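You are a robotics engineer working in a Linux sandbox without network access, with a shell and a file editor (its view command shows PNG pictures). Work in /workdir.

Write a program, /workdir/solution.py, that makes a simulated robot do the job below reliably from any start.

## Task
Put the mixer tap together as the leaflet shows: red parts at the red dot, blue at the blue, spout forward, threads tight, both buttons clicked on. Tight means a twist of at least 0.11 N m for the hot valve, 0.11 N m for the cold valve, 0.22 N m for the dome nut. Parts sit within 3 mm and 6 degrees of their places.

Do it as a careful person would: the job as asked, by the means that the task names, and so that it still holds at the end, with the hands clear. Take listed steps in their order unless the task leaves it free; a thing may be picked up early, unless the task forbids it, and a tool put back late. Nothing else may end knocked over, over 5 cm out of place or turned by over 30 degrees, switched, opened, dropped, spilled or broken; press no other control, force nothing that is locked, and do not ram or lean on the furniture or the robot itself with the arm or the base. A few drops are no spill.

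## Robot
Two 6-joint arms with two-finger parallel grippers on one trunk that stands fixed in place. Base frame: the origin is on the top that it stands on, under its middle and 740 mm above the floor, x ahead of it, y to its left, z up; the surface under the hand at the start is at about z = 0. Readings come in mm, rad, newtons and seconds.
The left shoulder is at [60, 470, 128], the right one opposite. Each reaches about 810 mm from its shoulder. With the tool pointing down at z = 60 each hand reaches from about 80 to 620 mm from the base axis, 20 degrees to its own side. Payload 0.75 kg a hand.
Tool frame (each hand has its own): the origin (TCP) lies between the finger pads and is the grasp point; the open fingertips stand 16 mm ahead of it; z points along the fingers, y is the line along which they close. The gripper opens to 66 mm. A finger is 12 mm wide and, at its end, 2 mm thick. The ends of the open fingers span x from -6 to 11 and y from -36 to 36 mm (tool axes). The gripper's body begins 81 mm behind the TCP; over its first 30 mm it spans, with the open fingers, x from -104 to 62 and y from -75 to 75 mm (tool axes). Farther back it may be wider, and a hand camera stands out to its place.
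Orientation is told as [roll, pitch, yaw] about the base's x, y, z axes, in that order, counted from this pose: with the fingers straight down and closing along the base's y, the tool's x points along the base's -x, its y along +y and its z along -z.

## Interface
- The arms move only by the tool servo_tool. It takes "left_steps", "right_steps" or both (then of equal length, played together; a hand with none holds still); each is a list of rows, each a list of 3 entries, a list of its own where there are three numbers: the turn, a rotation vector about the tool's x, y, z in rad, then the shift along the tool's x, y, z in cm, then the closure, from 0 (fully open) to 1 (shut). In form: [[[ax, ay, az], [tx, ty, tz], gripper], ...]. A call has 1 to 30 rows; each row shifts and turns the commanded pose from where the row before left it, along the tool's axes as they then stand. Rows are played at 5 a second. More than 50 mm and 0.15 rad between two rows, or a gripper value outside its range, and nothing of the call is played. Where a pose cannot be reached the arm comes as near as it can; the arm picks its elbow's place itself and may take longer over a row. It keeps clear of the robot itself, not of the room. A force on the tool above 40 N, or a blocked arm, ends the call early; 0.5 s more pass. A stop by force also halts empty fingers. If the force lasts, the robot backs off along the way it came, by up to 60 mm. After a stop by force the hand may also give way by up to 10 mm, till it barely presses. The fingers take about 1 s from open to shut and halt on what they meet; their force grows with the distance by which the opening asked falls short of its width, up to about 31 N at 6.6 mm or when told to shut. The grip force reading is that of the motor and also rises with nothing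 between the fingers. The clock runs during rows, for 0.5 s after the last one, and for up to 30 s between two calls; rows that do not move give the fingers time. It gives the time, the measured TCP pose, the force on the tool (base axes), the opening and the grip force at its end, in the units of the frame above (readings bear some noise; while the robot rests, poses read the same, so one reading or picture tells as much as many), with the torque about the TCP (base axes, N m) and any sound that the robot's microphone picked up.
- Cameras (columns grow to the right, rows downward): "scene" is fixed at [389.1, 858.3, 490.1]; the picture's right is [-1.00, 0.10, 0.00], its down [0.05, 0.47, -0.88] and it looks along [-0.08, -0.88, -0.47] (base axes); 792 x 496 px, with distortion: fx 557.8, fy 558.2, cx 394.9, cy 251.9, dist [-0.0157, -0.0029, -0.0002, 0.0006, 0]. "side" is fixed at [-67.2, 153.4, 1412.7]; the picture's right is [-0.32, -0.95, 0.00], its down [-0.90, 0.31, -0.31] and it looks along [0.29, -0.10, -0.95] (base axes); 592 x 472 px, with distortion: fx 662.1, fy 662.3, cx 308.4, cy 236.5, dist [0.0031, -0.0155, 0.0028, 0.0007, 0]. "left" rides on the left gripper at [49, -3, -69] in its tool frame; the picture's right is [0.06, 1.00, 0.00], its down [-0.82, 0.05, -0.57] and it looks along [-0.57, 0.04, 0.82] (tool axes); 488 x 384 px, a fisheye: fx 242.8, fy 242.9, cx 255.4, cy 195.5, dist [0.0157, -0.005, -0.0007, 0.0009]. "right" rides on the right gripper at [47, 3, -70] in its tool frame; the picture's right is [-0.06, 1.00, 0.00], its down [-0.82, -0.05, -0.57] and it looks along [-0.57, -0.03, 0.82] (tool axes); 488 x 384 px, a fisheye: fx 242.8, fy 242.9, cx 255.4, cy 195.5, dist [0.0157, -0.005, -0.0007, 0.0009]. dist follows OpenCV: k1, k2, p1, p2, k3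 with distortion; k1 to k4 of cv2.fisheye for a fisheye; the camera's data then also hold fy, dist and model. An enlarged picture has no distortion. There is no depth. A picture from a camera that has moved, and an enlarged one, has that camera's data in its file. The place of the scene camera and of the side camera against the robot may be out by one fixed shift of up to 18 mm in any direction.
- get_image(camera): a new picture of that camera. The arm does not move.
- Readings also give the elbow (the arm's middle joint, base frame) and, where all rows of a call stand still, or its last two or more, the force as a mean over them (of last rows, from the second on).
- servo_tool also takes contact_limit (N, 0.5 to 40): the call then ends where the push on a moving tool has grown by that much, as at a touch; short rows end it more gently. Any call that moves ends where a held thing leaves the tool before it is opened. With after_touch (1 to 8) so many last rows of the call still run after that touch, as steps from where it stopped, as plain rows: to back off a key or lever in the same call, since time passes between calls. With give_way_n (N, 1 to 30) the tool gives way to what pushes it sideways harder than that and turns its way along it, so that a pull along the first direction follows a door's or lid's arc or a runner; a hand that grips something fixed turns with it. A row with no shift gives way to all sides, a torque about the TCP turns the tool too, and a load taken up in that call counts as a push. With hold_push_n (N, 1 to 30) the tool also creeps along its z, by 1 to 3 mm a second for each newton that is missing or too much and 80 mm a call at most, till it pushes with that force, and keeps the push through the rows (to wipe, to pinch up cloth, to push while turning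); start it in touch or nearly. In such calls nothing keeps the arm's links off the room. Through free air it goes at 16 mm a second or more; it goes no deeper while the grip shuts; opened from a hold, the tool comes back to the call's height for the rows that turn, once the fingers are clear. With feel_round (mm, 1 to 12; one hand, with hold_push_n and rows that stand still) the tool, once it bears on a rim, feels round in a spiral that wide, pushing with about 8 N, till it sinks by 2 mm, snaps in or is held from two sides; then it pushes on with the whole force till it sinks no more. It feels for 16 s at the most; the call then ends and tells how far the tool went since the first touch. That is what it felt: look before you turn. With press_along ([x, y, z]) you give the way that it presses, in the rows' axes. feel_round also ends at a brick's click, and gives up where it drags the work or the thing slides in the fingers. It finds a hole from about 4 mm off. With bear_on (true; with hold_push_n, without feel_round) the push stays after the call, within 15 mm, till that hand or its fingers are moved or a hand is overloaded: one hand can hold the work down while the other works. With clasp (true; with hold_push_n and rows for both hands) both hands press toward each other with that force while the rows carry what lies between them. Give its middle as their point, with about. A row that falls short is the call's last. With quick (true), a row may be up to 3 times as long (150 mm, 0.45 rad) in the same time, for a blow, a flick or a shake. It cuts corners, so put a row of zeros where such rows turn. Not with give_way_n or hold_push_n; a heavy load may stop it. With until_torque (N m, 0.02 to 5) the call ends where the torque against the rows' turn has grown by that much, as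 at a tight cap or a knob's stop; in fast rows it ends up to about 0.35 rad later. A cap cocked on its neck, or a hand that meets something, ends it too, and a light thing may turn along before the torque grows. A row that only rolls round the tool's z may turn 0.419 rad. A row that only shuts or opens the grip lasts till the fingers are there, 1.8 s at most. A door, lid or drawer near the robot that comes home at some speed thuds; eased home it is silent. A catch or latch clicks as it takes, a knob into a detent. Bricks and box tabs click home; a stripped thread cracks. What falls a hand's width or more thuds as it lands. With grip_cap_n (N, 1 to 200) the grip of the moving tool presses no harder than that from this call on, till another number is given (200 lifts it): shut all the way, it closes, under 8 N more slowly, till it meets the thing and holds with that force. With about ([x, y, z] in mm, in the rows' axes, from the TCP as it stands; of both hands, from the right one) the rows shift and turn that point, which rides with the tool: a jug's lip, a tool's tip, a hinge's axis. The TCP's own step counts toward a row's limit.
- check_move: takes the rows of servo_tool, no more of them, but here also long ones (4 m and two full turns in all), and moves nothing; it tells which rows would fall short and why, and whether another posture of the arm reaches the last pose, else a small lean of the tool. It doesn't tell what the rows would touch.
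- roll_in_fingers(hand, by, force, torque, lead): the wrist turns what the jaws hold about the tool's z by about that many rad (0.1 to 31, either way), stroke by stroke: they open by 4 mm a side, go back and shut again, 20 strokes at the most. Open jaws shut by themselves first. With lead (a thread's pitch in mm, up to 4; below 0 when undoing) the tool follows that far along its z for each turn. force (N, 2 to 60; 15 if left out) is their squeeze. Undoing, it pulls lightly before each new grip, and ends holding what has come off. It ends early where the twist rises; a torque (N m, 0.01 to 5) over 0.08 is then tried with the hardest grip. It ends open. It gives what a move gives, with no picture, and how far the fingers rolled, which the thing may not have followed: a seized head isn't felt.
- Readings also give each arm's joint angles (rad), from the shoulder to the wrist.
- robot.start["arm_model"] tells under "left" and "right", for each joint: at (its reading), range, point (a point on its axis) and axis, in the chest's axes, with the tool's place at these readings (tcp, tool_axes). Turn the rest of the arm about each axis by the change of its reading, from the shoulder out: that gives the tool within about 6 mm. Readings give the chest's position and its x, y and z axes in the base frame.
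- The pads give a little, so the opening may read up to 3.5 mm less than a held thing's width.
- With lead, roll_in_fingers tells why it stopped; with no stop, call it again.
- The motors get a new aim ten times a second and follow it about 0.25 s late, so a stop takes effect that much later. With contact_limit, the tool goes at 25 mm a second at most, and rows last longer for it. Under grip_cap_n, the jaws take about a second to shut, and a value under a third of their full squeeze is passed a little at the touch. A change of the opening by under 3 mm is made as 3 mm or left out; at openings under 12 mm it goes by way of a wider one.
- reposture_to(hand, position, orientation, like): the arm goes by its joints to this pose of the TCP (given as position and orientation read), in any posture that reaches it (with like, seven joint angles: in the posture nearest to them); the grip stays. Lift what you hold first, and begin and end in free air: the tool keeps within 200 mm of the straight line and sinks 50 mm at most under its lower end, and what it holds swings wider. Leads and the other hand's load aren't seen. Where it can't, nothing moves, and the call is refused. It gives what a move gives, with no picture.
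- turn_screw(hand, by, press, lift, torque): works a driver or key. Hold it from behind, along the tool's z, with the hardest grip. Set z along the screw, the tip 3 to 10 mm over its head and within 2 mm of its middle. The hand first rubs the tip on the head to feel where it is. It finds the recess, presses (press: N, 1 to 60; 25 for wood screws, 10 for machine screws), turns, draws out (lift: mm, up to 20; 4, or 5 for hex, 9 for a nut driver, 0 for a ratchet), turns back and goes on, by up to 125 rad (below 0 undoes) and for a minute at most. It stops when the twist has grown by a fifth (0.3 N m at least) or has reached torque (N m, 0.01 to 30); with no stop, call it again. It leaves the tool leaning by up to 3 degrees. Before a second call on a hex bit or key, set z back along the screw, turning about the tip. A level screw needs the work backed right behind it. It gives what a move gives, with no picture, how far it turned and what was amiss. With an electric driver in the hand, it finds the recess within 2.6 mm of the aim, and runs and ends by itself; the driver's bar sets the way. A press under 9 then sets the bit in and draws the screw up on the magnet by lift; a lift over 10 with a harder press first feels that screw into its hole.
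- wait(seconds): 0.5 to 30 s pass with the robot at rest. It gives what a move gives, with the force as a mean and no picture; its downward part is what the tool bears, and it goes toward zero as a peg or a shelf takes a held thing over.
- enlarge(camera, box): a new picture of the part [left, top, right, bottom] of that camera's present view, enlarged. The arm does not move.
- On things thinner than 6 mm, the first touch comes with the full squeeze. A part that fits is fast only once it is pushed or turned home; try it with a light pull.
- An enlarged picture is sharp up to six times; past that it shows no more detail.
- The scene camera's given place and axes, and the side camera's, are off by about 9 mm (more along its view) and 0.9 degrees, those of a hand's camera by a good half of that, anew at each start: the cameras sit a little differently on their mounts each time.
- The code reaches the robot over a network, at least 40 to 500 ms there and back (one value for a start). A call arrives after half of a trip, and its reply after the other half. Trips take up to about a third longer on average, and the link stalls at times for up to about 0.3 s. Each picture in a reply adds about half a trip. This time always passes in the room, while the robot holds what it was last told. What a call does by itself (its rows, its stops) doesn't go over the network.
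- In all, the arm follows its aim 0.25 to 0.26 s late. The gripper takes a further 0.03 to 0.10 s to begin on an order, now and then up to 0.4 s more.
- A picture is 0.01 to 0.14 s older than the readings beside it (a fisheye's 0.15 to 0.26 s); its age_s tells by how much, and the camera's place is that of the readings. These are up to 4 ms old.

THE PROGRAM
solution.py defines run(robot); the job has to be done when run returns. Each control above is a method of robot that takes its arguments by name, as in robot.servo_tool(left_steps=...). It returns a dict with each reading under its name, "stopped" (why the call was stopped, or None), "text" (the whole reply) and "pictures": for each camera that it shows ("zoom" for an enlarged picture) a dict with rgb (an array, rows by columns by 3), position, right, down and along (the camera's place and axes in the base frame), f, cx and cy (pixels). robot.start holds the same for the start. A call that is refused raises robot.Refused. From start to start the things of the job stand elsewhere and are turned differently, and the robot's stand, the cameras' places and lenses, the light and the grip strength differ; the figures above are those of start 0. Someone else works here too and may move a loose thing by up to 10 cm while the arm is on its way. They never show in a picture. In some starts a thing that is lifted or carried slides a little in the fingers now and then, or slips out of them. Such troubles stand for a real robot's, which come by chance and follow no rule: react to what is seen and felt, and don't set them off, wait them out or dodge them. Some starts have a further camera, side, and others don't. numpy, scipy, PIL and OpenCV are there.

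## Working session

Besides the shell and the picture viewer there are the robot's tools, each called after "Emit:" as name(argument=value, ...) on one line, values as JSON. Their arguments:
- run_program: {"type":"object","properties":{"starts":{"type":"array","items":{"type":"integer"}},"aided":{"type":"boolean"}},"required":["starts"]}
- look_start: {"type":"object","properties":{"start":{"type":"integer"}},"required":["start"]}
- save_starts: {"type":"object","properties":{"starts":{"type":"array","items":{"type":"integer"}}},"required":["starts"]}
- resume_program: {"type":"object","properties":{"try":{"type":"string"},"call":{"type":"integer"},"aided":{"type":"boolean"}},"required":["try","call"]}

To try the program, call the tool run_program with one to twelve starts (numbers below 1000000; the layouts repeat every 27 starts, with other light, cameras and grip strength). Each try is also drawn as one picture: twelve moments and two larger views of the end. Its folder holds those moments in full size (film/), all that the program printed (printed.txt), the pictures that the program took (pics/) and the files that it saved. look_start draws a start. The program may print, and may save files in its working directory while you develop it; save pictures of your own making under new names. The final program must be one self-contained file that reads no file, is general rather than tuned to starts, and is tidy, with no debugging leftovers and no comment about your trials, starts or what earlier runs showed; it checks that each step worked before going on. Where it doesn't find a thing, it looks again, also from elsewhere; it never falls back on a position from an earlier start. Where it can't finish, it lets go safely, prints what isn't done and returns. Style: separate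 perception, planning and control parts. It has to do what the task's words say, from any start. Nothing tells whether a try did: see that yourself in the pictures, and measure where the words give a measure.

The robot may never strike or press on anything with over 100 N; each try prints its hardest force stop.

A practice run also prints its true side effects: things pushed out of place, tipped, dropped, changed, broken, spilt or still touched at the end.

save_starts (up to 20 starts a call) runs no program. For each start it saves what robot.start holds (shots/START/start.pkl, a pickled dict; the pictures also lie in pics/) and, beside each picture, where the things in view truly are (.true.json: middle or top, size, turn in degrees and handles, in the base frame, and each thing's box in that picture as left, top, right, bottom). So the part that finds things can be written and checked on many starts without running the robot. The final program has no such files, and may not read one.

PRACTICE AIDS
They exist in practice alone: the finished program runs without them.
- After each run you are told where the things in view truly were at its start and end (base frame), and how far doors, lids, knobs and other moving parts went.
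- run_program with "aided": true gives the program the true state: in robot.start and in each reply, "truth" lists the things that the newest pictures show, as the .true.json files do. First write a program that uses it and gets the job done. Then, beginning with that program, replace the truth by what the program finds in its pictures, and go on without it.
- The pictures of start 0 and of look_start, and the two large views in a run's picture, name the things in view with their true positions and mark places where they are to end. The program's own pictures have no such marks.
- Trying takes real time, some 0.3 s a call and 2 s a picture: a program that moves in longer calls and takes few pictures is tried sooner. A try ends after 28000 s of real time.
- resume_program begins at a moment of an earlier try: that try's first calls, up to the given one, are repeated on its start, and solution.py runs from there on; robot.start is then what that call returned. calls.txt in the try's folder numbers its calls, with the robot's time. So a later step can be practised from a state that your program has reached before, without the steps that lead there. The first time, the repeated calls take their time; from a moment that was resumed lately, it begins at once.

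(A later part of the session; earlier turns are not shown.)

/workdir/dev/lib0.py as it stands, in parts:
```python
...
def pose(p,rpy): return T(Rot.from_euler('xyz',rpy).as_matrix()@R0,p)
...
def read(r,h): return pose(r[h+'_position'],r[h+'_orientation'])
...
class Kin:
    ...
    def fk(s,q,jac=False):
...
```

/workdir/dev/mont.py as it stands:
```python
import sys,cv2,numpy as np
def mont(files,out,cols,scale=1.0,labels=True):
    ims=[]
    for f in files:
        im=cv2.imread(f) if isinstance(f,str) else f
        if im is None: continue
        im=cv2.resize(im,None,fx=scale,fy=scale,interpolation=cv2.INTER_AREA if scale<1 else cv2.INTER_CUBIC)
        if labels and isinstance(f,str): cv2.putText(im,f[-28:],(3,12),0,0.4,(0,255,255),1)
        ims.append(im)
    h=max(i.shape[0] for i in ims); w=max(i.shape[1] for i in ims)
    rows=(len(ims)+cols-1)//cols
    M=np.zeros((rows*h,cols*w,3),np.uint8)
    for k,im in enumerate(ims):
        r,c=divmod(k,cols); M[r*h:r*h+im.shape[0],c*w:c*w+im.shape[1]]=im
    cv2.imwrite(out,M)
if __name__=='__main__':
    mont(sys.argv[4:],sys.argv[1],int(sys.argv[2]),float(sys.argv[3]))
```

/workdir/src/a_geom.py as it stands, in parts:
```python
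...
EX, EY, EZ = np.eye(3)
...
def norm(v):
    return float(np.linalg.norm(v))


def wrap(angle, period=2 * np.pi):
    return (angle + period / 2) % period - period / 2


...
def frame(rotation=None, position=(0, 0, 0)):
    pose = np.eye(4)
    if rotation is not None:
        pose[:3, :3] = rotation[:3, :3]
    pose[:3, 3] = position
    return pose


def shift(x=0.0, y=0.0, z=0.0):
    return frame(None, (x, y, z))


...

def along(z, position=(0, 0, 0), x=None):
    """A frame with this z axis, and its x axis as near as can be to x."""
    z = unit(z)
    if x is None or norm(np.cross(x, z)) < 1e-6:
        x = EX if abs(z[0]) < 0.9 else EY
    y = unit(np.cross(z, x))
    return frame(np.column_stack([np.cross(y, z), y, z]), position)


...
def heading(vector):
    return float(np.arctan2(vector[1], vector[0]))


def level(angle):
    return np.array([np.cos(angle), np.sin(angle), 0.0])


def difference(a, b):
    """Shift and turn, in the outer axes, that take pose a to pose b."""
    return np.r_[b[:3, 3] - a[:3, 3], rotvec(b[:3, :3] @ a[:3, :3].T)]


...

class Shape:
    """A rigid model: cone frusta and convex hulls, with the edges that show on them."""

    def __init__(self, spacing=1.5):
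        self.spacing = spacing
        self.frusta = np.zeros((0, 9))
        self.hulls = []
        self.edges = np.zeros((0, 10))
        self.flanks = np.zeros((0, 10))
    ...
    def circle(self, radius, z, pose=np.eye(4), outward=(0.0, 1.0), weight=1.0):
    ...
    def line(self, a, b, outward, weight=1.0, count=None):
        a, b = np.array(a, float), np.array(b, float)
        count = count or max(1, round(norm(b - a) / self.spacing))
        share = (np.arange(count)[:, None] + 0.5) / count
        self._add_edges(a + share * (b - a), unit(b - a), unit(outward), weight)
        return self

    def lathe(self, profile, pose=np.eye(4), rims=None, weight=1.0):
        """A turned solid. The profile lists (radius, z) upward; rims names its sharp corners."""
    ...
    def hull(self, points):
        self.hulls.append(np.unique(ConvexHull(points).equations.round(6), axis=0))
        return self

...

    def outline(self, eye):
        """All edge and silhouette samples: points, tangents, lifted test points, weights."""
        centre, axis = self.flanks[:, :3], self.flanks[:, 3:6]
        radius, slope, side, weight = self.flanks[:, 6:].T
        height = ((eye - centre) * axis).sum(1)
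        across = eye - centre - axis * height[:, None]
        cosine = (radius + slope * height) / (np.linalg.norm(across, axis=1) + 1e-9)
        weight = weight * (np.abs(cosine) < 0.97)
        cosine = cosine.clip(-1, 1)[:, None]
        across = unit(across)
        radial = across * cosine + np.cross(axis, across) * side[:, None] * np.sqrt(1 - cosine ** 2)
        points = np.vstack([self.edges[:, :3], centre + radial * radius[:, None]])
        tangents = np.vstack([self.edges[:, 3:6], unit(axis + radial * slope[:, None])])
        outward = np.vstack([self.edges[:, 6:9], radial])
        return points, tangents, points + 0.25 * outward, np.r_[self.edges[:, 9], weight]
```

View /workdir/tmp/p.png

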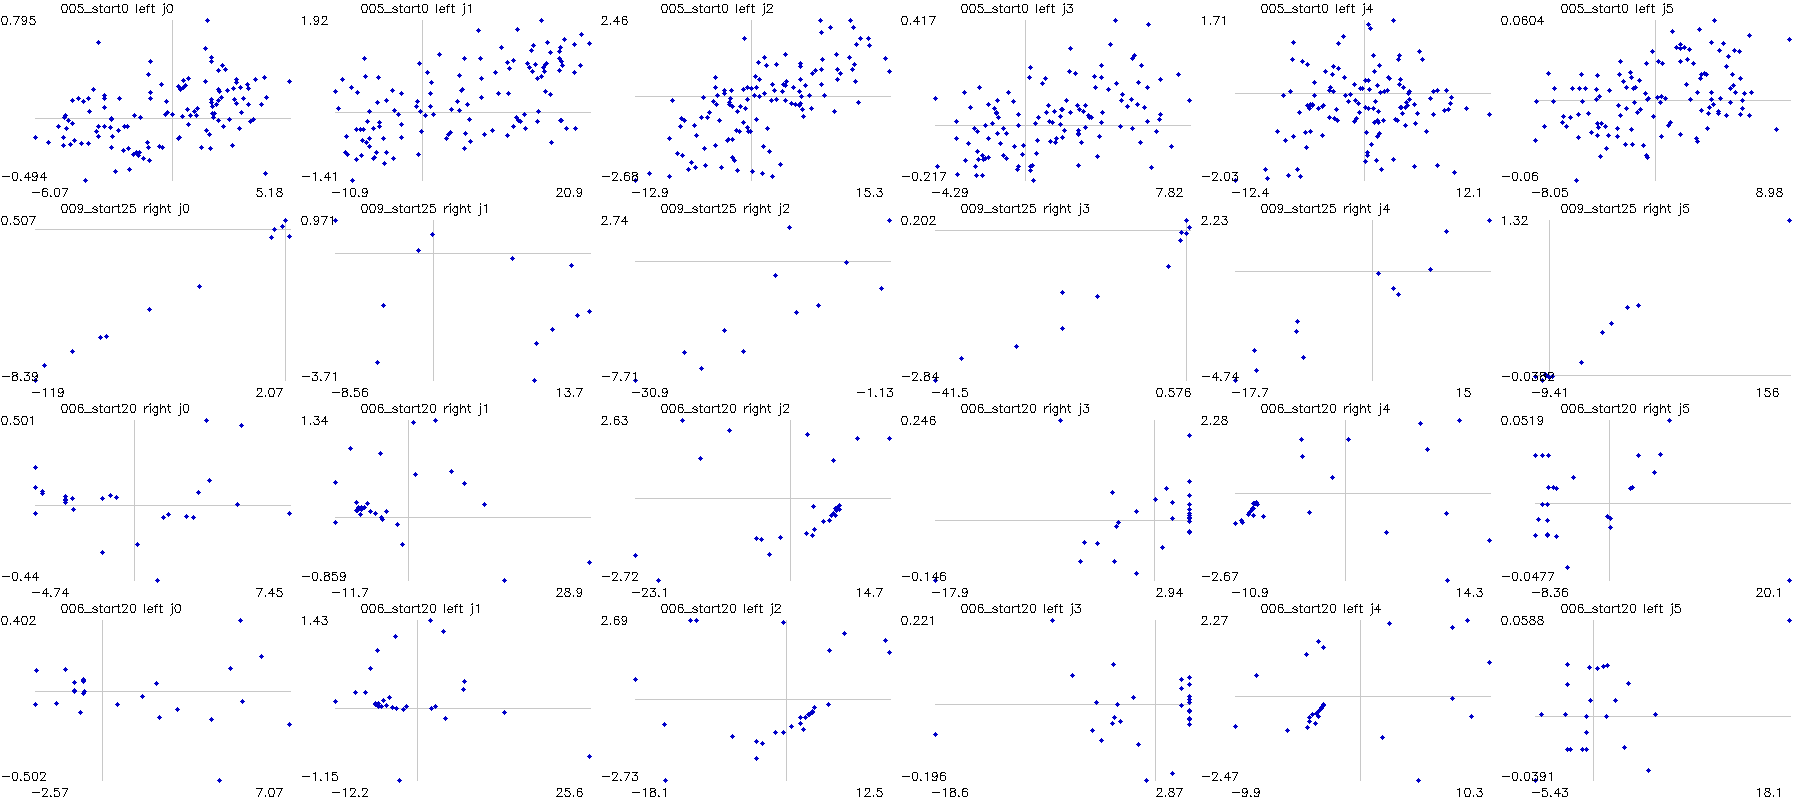

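```bash
cd /workdir; python3 - <<'E'
s=open('src/a_geom.py').read()
s=s.replace('''    def outline(self, eye):''','''    def distance(self, points):
        """About how far each point is from the shape; below zero inside it."""
        gaps = np.full(len(points), 1e3)
        if len(self.frusta):
            origin, axis = self.frusta[:, :3], self.frusta[:, 3:6]
            length, r0, r1 = self.frusta[:, 6:].T
            z = points @ axis.T - (origin * axis).sum(1)
            square = (points * points).sum(1)[:, None] - 2 * points @ origin.T + (origin * origin).sum(1)
            out = np.sqrt(np.maximum(square - z * z, 0)) - r0 - (r1 - r0) * (z / length).clip(0, 1)
            past = np.maximum(-z, z - length)
            gaps = (np.hypot(out.clip(0), past.clip(0)) + np.maximum(out, past).clip(None, 0)).min(1)
        for planes in self.hulls:
            gaps = np.minimum(gaps, (points @ planes[:, :3].T + planes[:, 3]).max(1))
        return gaps

    def outline(self, eye):''')
s=s.replace('''def along(z,''','''def about_y(angle):
    c, s = np.cos(angle), np.sin(angle)
    return np.array([[c, 0, s], [0, 1, 0], [-s, 0, c]])


def about_z(angle):
    c, s = np.cos(angle), np.sin(angle)
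    return np.array([[c, -s, 0], [s, c, 0], [0, 0, 1]])


def along(z,''')
s=s.replace('''class Shape:''','''def box_corners(xs, ys, zs):
    return np.array([(x, y, z) for x in xs for y in ys for z in zs], float)


class Shape:''')
open('src/a_geom.py','w').write(s)
E
cat > src/c_models.py <<'E'
# ======================================================================================
# Perception: what the things look like (mm; a part's origin is the middle of its foot)
# ======================================================================================

PORT_X, PORT_Z, COLLAR_Z, POST_Z, DOT_Y, DOT_Z = 90.0, 81.4, 74.4, 135.0, -43.0, 37.5
BOARD_Z = 8.0
TIP = 16.0  # the fingertips' lead over the TCP
FULL_OPENING = 66.0


def body_shape():
    """The red dot lies at -x, the blue one at +x, both on the front side, -y."""
    shape = Shape(2.5)
    shape.hull(box_corners((-139.5, 139.5), (-59.5, 59.5), (0, 35.3)))
    shape.hull(box_corners((-114, 114), (-24, 24), (30, 59)))
    for side in (-1, 1):
        shape.line((-130, side * 59.8, 35.6), (130, side * 59.8, 35.6), (0, side, 1), 0.7, 60)
        shape.line((side * 139.8, -52, 35.6), (side * 139.8, 52, 35.6), (side, 0, 1), 0.7, 24)
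        shape.circle(11.0, DOT_Z, shift(side * PORT_X, DOT_Y), weight=1.5)
        port = shift(side * PORT_X)
        shape.lathe([(19.0, 61), (19.0, PORT_Z)], port, [1]).circle(11.85, PORT_Z, port)
    shape.lathe([(20.9, 61), (20.9, COLLAR_Z)], rims=[1])
    shape.lathe([(13.3, COLLAR_Z), (13.3, POST_Z - 1), (12.0, POST_Z)], rims=[1, 2]).circle(9.4, POST_Z)
    for z in (85.5, 108.4):
        shape.circle(13.6, z, outward=(1, 0))
    return shape


def finger_corners(opening, side):
    gap = opening / 2
    corners = [(-3, 0, TIP), (7.1, 0, TIP), (-3, 1.5, TIP), (7.1, 1.5, TIP), (16.1, 22, -30), (-20, 22, -30),
               (-29, 7.4, -55), (26, 7.4, -52), (-29, 27, -55), (26, 27, -52), (-20, 27, -81), (20, 27, -81),
               (-20, 8, -81), (20, 8, -81)]
    return np.array([(x, side * (gap + y), z) for x, y, z in corners])


def fingers_shape(opening):
    """The two fingers in the tool's frame, with the edges that the hand's camera sees against the room."""
    shape = Shape()
    for side in (-1, 1):
        corners = finger_corners(opening, side)
        shape.line(corners[3], corners[4], (1, side, 0), 1, 30)
        shape.line(corners[0], corners[6], (-1, -side, 0), 1, 40)
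        shape.line(corners[0] + EX, corners[1] - EX, EZ, 1.5, 8)
    return shape


def fingers_screen(opening):
    shape = Shape()
    for side in (-1, 1):
        corners = finger_corners(opening, side)
        grown = corners + 0.5 * np.sign(corners - corners[:4].mean(0))
        shape.hull(grown[:7]).hull(np.vstack([grown[4:], [(12, side * (opening / 2 + 3), -12)]]))
    return shape


BODY = body_shape()
E
cat > src/e_kin.py <<'E'
# ======================================================================================
# Planning: kinematics
# ======================================================================================

JOINTS = [0, 1, 3, 4, 5, 6]  # the readings list a seventh joint that does not move


class Kinematics:
    """One arm as its readings describe it: waist, shoulder, elbow and a ball wrist."""

    def __init__(self, start, hand):
        model = start["arm_model"][hand]
        points, at = np.array(model["point"], float), np.array(model["at"])
        self.limits = np.array(model["range"])[JOINTS]
        self.shoulder = points[1] + np.round(start["chest position"])
        self.signs = np.where([True, False, False, True, False, True], np.sign(model["axis"][0][2]), 1.0)
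        self.upper, self.fore = norm(points[3] - points[1]), norm(points[5] - points[3])
        self.hand = norm(model["tcp"] - points[5])
        self.crook = np.arctan2((points[3] - points[1]) @ level(at[0] * self.signs[0]), points[3, 2] - points[1, 2]) - at[1]

    def chain(self, joints):
        """Elbow, wrist, tool pose and the six joint axes."""
        waist, shoulder, elbow, roll, pitch, twist = joints * self.signs
        plane = about_z(waist)
        elbow_at = self.shoulder + self.upper * plane @ about_y(shoulder + self.crook)[:, 2]
        forearm = plane @ about_y(shoulder + elbow) @ about_z(roll)
        wrist_at = elbow_at + self.fore * forearm[:, 2]
        tool = forearm @ about_y(pitch) @ about_z(twist)
        axes = np.array([EZ, plane[:, 1], plane[:, 1], forearm[:, 2], forearm[:, 1], tool[:, 2]])
        return elbow_at, wrist_at, frame(tool, wrist_at + self.hand * tool[:, 2]), axes * self.signs[:, None]

    def forward(self, joints):
        return self.chain(joints)[2]

    def jacobian(self, joints):
        elbow, wrist, tool, axes = self.chain(joints)
        pivots = np.array([self.shoulder, self.shoulder, elbow, wrist, wrist, wrist])
        return np.vstack([np.cross(axes, tool[:3, 3] - pivots).T, axes.T])

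    def backward(self, pose, near=None):
        """Joint angles with the elbow up, as near to those given as can be; out of reach the arm is stretched."""
        reach = pose[:3, 3] - self.hand * pose[:3, 2] - self.shoulder
        waist, span = heading(reach), norm(reach)
        bend = np.arccos(np.clip((span ** 2 - self.upper ** 2 - self.fore ** 2) / (2 * self.upper * self.fore), -1, 1))
        rise = np.arctan2(np.hypot(reach[0], reach[1]), reach[2])
        rise -= np.arctan2(self.fore * np.sin(bend), self.upper + self.fore * np.cos(bend))
        wrist = (about_z(waist) @ about_y(rise + bend)).T @ pose[:3, :3]
        pitch = np.arctan2(np.hypot(wrist[0, 2], wrist[1, 2]), wrist[2, 2])
        roll, twist = np.arctan2(wrist[1, 2], wrist[0, 2]), np.arctan2(wrist[2, 1], -wrist[2, 0])
        joints = np.array([waist, rise - self.crook, bend + self.crook, roll, pitch, twist]) * self.signs
        if near is None:
            return joints
        other = joints * [1, 1, 1, 1, -1, 1] + [0, 0, 0, np.pi, 0, np.pi]
        return min((near + wrap(option - near) for option in (joints, other)), key=lambda option: norm(option - near))
E
cat > tmp/k2.py <<'E'
import sys; sys.path.insert(0,'dev')
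from core import *
import lib0
for s in(0,8,11):
  st=pickle.load(open(f'shots/{s}/start.pkl','rb'))
  for h in('left','right'):
    K=Kinematics(st,h); q=np.array(st['arm_model'][h]['at'])[JOINTS]; K0=lib0.Kin(st,h)
    q2=q+np.array([.3,-.2,.4,.5,-.6,.7])
    print(K.shoulder,round(K.upper,2),round(K.fore,2),round(K.hand,2),round(K.crook,4),difference(K.forward(q),lib0.read(st,h))*[1,1,1,1e3,1e3,1e3],np.abs(difference(K.forward(q2),K0.fk(q2))).max().round(2),np.abs(K.backward(K.forward(q2))-q2).max().round(5),np.abs(K.jacobian(q2)-K0.fk(q2,True)[1]).max().round(2))
for s in range(27):
    st=pickle.load(open(f'shots/{s}/start.pkl','rb')); print(s,st['left_position'],st['right_position'],np.round(st['left_orientation'],1),np.round(st['right_orientation'],1),[ (c,p['rgb'].shape[1],round(p['f'])) for c,p in st['pictures'].items()][:2])
E
python3 tmp/k2.py
```

```text
[ 60. 470. 128.] 305.86 300.07 199.83 0.1958 [-0.15  0.22 -0.03 -0.46 -1.14  0.35] 0.08 0.0 0.08
[  60. -470.  128.] 305.82 300.09 199.72 0.1957 [ 0.05 -0.04 -0.06 -0.34 -1.03 -0.99] 0.06 0.0 0.06
[ 60. 470. 128.] 305.91 300.02 199.83 0.196 [ 0.26 -0.01  0.15  0.54 -0.35  0.2 ] 0.09 0.0 0.09
[  60. -470.  128.] 305.89 299.99 199.73 0.1959 [ 0.24  0.06 -0.2  -0.36 -1.   -0.73] 0.13 0.0 0.14
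[ 60. 470. 128.] 305.88 300.02 199.83 0.1957 [-0.11 -0.16  0.13 -1.01 -2.29  0.87] 0.12 0.0 0.12
[  60. -470.  128.] 305.94 299.91 199.72 0.196 [-0.08 -0.1  -0.2  -0.09 -1.25  0.81] 0.11 0.0 0.11
0 [277.4, 79.2, 278.1] [325.2, -136.3, 267.3] [ 0.  0. -0.] [-0.  0.  0.] [('scene', 792, 558), ('right', 488, 243)]
1 [322.1, 144.5, 259.7] [321.7, -145.1, 284.3] [ 0.  0. -0.] [-0.  0.  0.] [('scene', 792, 653), ('right', 488, 243)]
2 [315.4, 157.8, 234.7] [337.8, -101.1, 233.9] [ 0.  0. -0.] [-0.  0.  0.] [('scene', 792, 594), ('right', 488, 243)]
3 [343.2, 80.8, 234.1] [313.0, -163.5, 277.0] [ 0.  0. -0.] [-0.  0.  0.] [('scene', 792, 653), ('right', 488, 243)]
4 [324.9, 138.0, 279.3] [309.2, -170.7, 235.3] [ 0.  0. -0.] [-0.  0.  0.] [('scene', 792, 556), ('right', 488, 243)]
5 [339.1, 96.3, 234.3] [315.3, -158.3, 234.9] [ 0.  0. -0.] [-0.  0.  0.] [('scene', 792, 581), ('right', 488, 243)]
6 [315.4, 158.6, 236.0] [343.7, -79.1, 234.6] [ 0.  0. -0.] [-0.  0.  0.] [('scene', 792, 594), ('right', 488, 243)]
7 [288.9, 203.8, 282.4] [338.0, -98.6, 233.9] [ 0.  0. -0.] [-0.  0.  0.] [('scene', 792, 653), ('right', 488, 243)]
8 [420.0, 382.8, 235.3] [350.7, -39.8, 233.7] [ 0.  0. -0.] [-0.  0.  0.] [('scene', 792, 616), ('right', 488, 243)]
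9 [317.3, 154.2, 235.3] [320.6, -146.8, 234.8] [ 0.  0. -0.] [-0.  0.  0.] [('scene', 792, 569), ('right', 488, 243)]
10 [272.1, 96.7, 278.1] [321.8, -146.1, 235.0] [ 0.  0. -0.] [-0.  0.  0.] [('scene', 792, 613), ('right', 488, 243)]
11 [329.3, 125.5, 256.7] [307.5, -173.0, 235.1] [ 0.  0. -0.] [-0.  0.  0.] [('scene', 792, 653), ('right', 488, 243)]
12 [339.5, 94.8, 234.4] [315.5, -158.2, 286.3] [ 0.  0. -0.] [-0.  0.  0.] [('scene', 792, 653), ('right', 488, 243)]
13 [327.4, 130.2, 234.9] [317.3, -154.6, 260.4] [ 0.  0. -0.] [-0.  0.  0.] [('scene', 792, 653), ('right', 488, 243)]
14 [345.1, 235.0, 235.7] [337.4, -103.7, 234.0] [ 0.  0. -0.] [-0.  0.  0.] [('scene', 792, 653), ('right', 488, 243)]
15 [327.4, 130.5, 234.7] [330.7, -122.5, 234.8] [ 0.  0. -0.] [-0.  0.  0.] [('scene', 792, 653), ('right', 488, 243)]
16 [321.4, 145.3, 235.0] [321.3, -144.7, 234.8] [ 0.  0. -0.] [-0.  0.  0.] [('scene', 792, 653), ('right', 488, 243)]
17 [267.5, 108.1, 282.9] [334.1, -113.2, 262.1] [ 0.  0. -0.] [-0.  0.  0.] [('scene', 792, 653), ('right', 488, 243)]
18 [287.1, 206.8, 277.3] [278.9, -74.9, 258.9] [ 0.  0. -0.] [-0.  0.  0.] [('scene', 792, 653), ('right', 488, 243)]
19 [322.3, 145.1, 277.8] [334.1, -111.2, 234.5] [ 0.  0. -0.] [-0.  0.  0.] [('scene', 792, 653), ('right', 488, 243)]
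20 [326.2, 133.0, 234.7] [333.6, -114.6, 257.2] [ 0.  0. -0.] [-0.  0.  0.] [('scene', 792, 653), ('right', 488, 243)]
21 [306.0, 176.7, 235.0] [345.7, -68.4, 233.6] [ 0.  0. -0.] [-0.  0.  0.] [('scene', 792, 653), ('right', 488, 243)]
22 [338.4, 97.7, 234.5] [323.0, -141.3, 235.0] [ 0.  0. -0.] [-0.  0.  0.] [('scene', 792, 612), ('right', 488, 243)]
23 [333.5, 113.4, 234.3] [303.9, -179.3, 297.2] [ 0.  0. -0.] [-0.  0.  0.] [('scene', 792, 653), ('right', 488, 243)]
24 [342.3, 83.9, 234.0] [358.5, -212.7, 235.5] [ 0.  0. -0.] [-0.  0.  0.] [('scene', 792, 653), ('right', 488, 243)]
25 [323.8, 139.8, 257.8] [322.6, -142.5, 278.2] [ 0.  0. -0.] [-0.  0.  0.] [('scene', 792, 632), ('right', 488, 243)]
26 [325.8, 134.0, 234.6] [308.2, -172.0, 280.7] [ 0.  0. -0.] [-0.  0.  0.] [('scene', 792, 647), ('right', 488, 243)]
```

```bash
cd /workdir; ls; wc -l src/*.py dev/*.py; cat src/a_geom.py
```

```text
dev
pics
runs
shots
solution.py
src
start0
tmp
  257 src/a_geom.py
  219 src/b_pic.py
   57 src/c_models.py
   54 src/e_kin.py
   40 dev/core.py
   95 dev/lib0.py
   17 dev/mont.py
   19 dev/plot.py
    6 dev/reach.py
   12 dev/tab.py
  776 total
import cv2
import numpy as np
from scipy.spatial import ConvexHull
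from scipy.spatial.transform import Rotation

cv2.setNumThreads(1)

# ======================================================================================
# Geometry
# ======================================================================================

EX, EY, EZ = np.eye(3)
TOOL_DOWN = np.diag([-1.0, 1.0, -1.0])


def unit(v):
    v = np.asarray(v, float)
    return v / (np.linalg.norm(v, axis=-1, keepdims=True) + 1e-12)


def norm(v):
    return float(np.linalg.norm(v))


def wrap(angle, period=2 * np.pi):
    return (angle + period / 2) % period - period / 2


def rot(vector):
    return cv2.Rodrigues(np.array(vector, float))[0]


def rotvec(matrix):
    return Rotation.from_matrix(matrix[:3, :3]).as_rotvec()


def frame(rotation=None, position=(0, 0, 0)):
    pose = np.eye(4)
    if rotation is not None:
        pose[:3, :3] = rotation[:3, :3]
    pose[:3, 3] = position
    return pose


def shift(x=0.0, y=0.0, z=0.0):
    return frame(None, (x, y, z))


def turn(vector):
    return frame(rot(vector))


def inverse(pose):
    return frame(pose[:3, :3].T, -pose[:3, :3].T @ pose[:3, 3])


def apply(pose, points):
    return np.asarray(points, float) @ pose[:3, :3].T + pose[:3, 3]


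def moved(pose, offset):
    return frame(pose, pose[:3, 3] + offset)


def about_y(angle):
    c, s = np.cos(angle), np.sin(angle)
    return np.array([[c, 0, s], [0, 1, 0], [-s, 0, c]])


def about_z(angle):
    c, s = np.cos(angle), np.sin(angle)
    return np.array([[c, -s, 0], [s, c, 0], [0, 0, 1]])


def along(z, position=(0, 0, 0), x=None):
    """A frame with this z axis, and its x axis as near as can be to x."""
    z = unit(z)
    if x is None or norm(np.cross(x, z)) < 1e-6:
        x = EX if abs(z[0]) < 0.9 else EY
    y = unit(np.cross(z, x))
    return frame(np.column_stack([np.cross(y, z), y, z]), position)


def angle_between(a, b):
    return float(np.arctan2(norm(np.cross(a, b)), np.dot(a, b)))


def heading(vector):
    return float(np.arctan2(vector[1], vector[0]))


def level(angle):
    return np.array([np.cos(angle), np.sin(angle), 0.0])


def difference(a, b):
    """Shift and turn, in the outer axes, that take pose a to pose b."""
    return np.r_[b[:3, 3] - a[:3, 3], rotvec(b[:3, :3] @ a[:3, :3].T)]


def nudged(pose, step):
    return frame(rot(step[3:]) @ pose[:3, :3], pose[:3, 3] + step[:3])


def box_corners(xs, ys, zs):
    return np.array([(x, y, z) for x in xs for y in ys for z in zs], float)


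class Shape:
    """A rigid model: cone frusta and convex hulls, with the edges that show on them."""

    def __init__(self, spacing=1.5):
        self.spacing = spacing
        self.frusta = np.zeros((0, 9))
        self.hulls = []
        self.edges = np.zeros((0, 10))
        self.flanks = np.zeros((0, 10))

    def _add_edges(self, points, tangents, outward, weight):
        count = len(points)
        rows = np.column_stack([points, np.broadcast_to(tangents, (count, 3)),
                                np.broadcast_to(outward, (count, 3)), np.full(count, weight)])
        self.edges = np.vstack([self.edges, rows])

    def circle(self, radius, z, pose=np.eye(4), outward=(0.0, 1.0), weight=1.0):
        count = 8 * max(2, round(2 * np.pi * round(radius) / self.spacing / 8))
        angles = np.arange(count) * 2 * np.pi / count
        radial = np.column_stack([np.cos(angles), np.sin(angles), 0 * angles])
        axes = pose[:3, :3].T
        self._add_edges(apply(pose, radial * radius + EZ * z), np.cross(EZ, radial) @ axes,
                        (radial * outward[0] + EZ * outward[1]) @ axes, weight)
        return self

    def line(self, a, b, outward, weight=1.0, count=None):
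        a, b = np.array(a, float), np.array(b, float)
        count = count or max(1, round(norm(b - a) / self.spacing))
        share = (np.arange(count)[:, None] + 0.5) / count
        self._add_edges(a + share * (b - a), unit(b - a), unit(outward), weight)
        return self

    def lathe(self, profile, pose=np.eye(4), rims=None, weight=1.0):
        """A turned solid. The profile lists (radius, z) upward; rims names its sharp corners."""
        profile = np.array(profile, float)
        outline = np.vstack([[0, profile[0, 1]], profile, [0, profile[-1, 1]]])
        normals = unit(np.diff(outline, axis=0)[:, ::-1] * [1, -1])
        for k in range(len(profile)) if rims is None else rims:
            self.circle(*profile[k], pose, unit(normals[k] + normals[k + 1]), weight)
        for (r0, z0), (r1, z1) in zip(profile, profile[1:]):
            if z1 - z0 < 1e-6:
                continue
            origin, axis = apply(pose, EZ * z0), pose[:3, 2]
            self.frusta = np.vstack([self.frusta, np.r_[origin, axis, z1 - z0, r0, r1]])
            count = max(1, round(np.hypot(z1 - z0, r1 - r0) / self.spacing))
            for share in (np.arange(count) + 0.5) / count:
                for side in (-1, 1):
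                    row = np.r_[origin + axis * share * (z1 - z0), axis, r0 + share * (r1 - r0),
                                (r1 - r0) / (z1 - z0), side, weight]
                    self.flanks = np.vstack([self.flanks, row])
        return self

    def rod(self, a, b, radius, weight=1.0):
        a, b = np.array(a, float), np.array(b, float)
        return self.lathe([(radius, 0), (radius, norm(b - a))], along(b - a, a), (), weight)

    def hull(self, points):
        self.hulls.append(np.unique(ConvexHull(points).equations.round(6), axis=0))
        return self

    def prism(self, corners, z0, z1, top=1.0, sides=1.0, bottom=1.0):
        """An upright prism on corners listed anticlockwise, with weights for its edges."""
        corners = np.column_stack([corners, np.zeros(len(corners))])
        self.hull(np.vstack([corners + EZ * z0, corners + EZ * z1]))
        faces = unit(np.cross(np.roll(corners, -1, 0) - corners, EZ))
        for k, (a, b) in enumerate(zip(corners, np.roll(corners, -1, 0))):
            if top:
                self.line(a + EZ * z1, b + EZ * z1, faces[k] + EZ, top)
            if bottom:
                self.line(a + EZ * z0, b + EZ * z0, faces[k] - EZ, bottom)
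            if sides:
                self.line(a + EZ * z0, a + EZ * z1, faces[k] + faces[k - 1], sides)
        return self

    def include(self, other, pose=np.eye(4), weight=1.0):
        """Adds another shape; with no weight it only hides what lies behind it."""
        axes, back = pose[:3, :3].T, inverse(pose)
        frusta, edges, flanks = other.frusta.copy(), other.edges.copy(), other.flanks.copy()
        for rows in (frusta, edges, flanks):
            rows[:, :3], rows[:, 3:6] = apply(pose, rows[:, :3]), rows[:, 3:6] @ axes
        edges[:, 6:9] = edges[:, 6:9] @ axes
        edges[:, 9] *= weight
        flanks[:, 9] *= weight
        self.frusta = np.vstack([self.frusta, frusta])
        self.hulls += [planes @ back for planes in other.hulls]
        if weight:
            self.edges = np.vstack([self.edges, edges])
            self.flanks = np.vstack([self.flanks, flanks])
        return self

    def hides(self, points, eye):
        """Which of the points lie behind this shape, seen from the eye."""
        rays = eye - points
        hidden = np.zeros(len(points), bool)
        if len(self.frusta):
            origin, axis = self.frusta[:, :3], self.frusta[:, 3:6]
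            length, r0, r1 = self.frusta[:, 6:].T
            z = points @ axis.T - (origin * axis).sum(1)
            dz = rays @ axis.T
            dz[np.abs(dz) < 1e-9] = 1e-9
            t0, t1 = -z / dz, (length - z) / dz
            near, far = np.maximum(np.minimum(t0, t1), 0), np.minimum(np.maximum(t0, t1), 1)
            slope = (r1 - r0) / length
            radius, growth = r0 + slope * z, slope * dz
            a = (rays * rays).sum(1)[:, None] - dz * dz - growth * growth
            b = (points * rays).sum(1)[:, None] - rays @ origin.T - z * dz - radius * growth
            c = ((points * points).sum(1)[:, None] - 2 * points @ origin.T + (origin * origin).sum(1)
                 - z * z - radius * radius)
            inside = np.zeros(z.shape, bool)
            for t in (near, far, np.clip(-b / np.maximum(a, 1e-9), near, far)):
                inside |= (a * t + 2 * b) * t + c < 0
            hidden |= (inside & (near < far)).any(1)
        for planes in self.hulls:
            height, rate = points @ planes[:, :3].T + planes[:, 3], rays @ planes[:, :3].T
            rate[np.abs(rate) < 1e-9] = 1e-9
            t = -height / rate
            hidden |= np.where(rate < 0, t, 0).max(1).clip(0) < np.where(rate > 0, t, 1).min(1).clip(None, 1)
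        return hidden

    def distance(self, points):
        """About how far each point is from the shape; below zero inside it."""
        gaps = np.full(len(points), 1e3)
        if len(self.frusta):
            origin, axis = self.frusta[:, :3], self.frusta[:, 3:6]
            length, r0, r1 = self.frusta[:, 6:].T
            z = points @ axis.T - (origin * axis).sum(1)
            square = (points * points).sum(1)[:, None] - 2 * points @ origin.T + (origin * origin).sum(1)
            out = np.sqrt(np.maximum(square - z * z, 0)) - r0 - (r1 - r0) * (z / length).clip(0, 1)
            past = np.maximum(-z, z - length)
            gaps = (np.hypot(out.clip(0), past.clip(0)) + np.maximum(out, past).clip(None, 0)).min(1)
        for planes in self.hulls:
            gaps = np.minimum(gaps, (points @ planes[:, :3].T + planes[:, 3]).max(1))
        return gaps

    def outline(self, eye):
        """All edge and silhouette samples: points, tangents, lifted test points, weights."""
        centre, axis = self.flanks[:, :3], self.flanks[:, 3:6]
        radius, slope, side, weight = self.flanks[:, 6:].T
        height = ((eye - centre) * axis).sum(1)
        across = eye - centre - axis * height[:, None]
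        cosine = (radius + slope * height) / (np.linalg.norm(across, axis=1) + 1e-9)
        weight = weight * (np.abs(cosine) < 0.97)
        cosine = cosine.clip(-1, 1)[:, None]
        across = unit(across)
        radial = across * cosine + np.cross(axis, across) * side[:, None] * np.sqrt(1 - cosine ** 2)
        points = np.vstack([self.edges[:, :3], centre + radial * radius[:, None]])
        tangents = np.vstack([self.edges[:, 3:6], unit(axis + radial * slope[:, None])])
        outward = np.vstack([self.edges[:, 6:9], radial])
        return points, tangents, points + 0.25 * outward, np.r_[self.edges[:, 9], weight]
```

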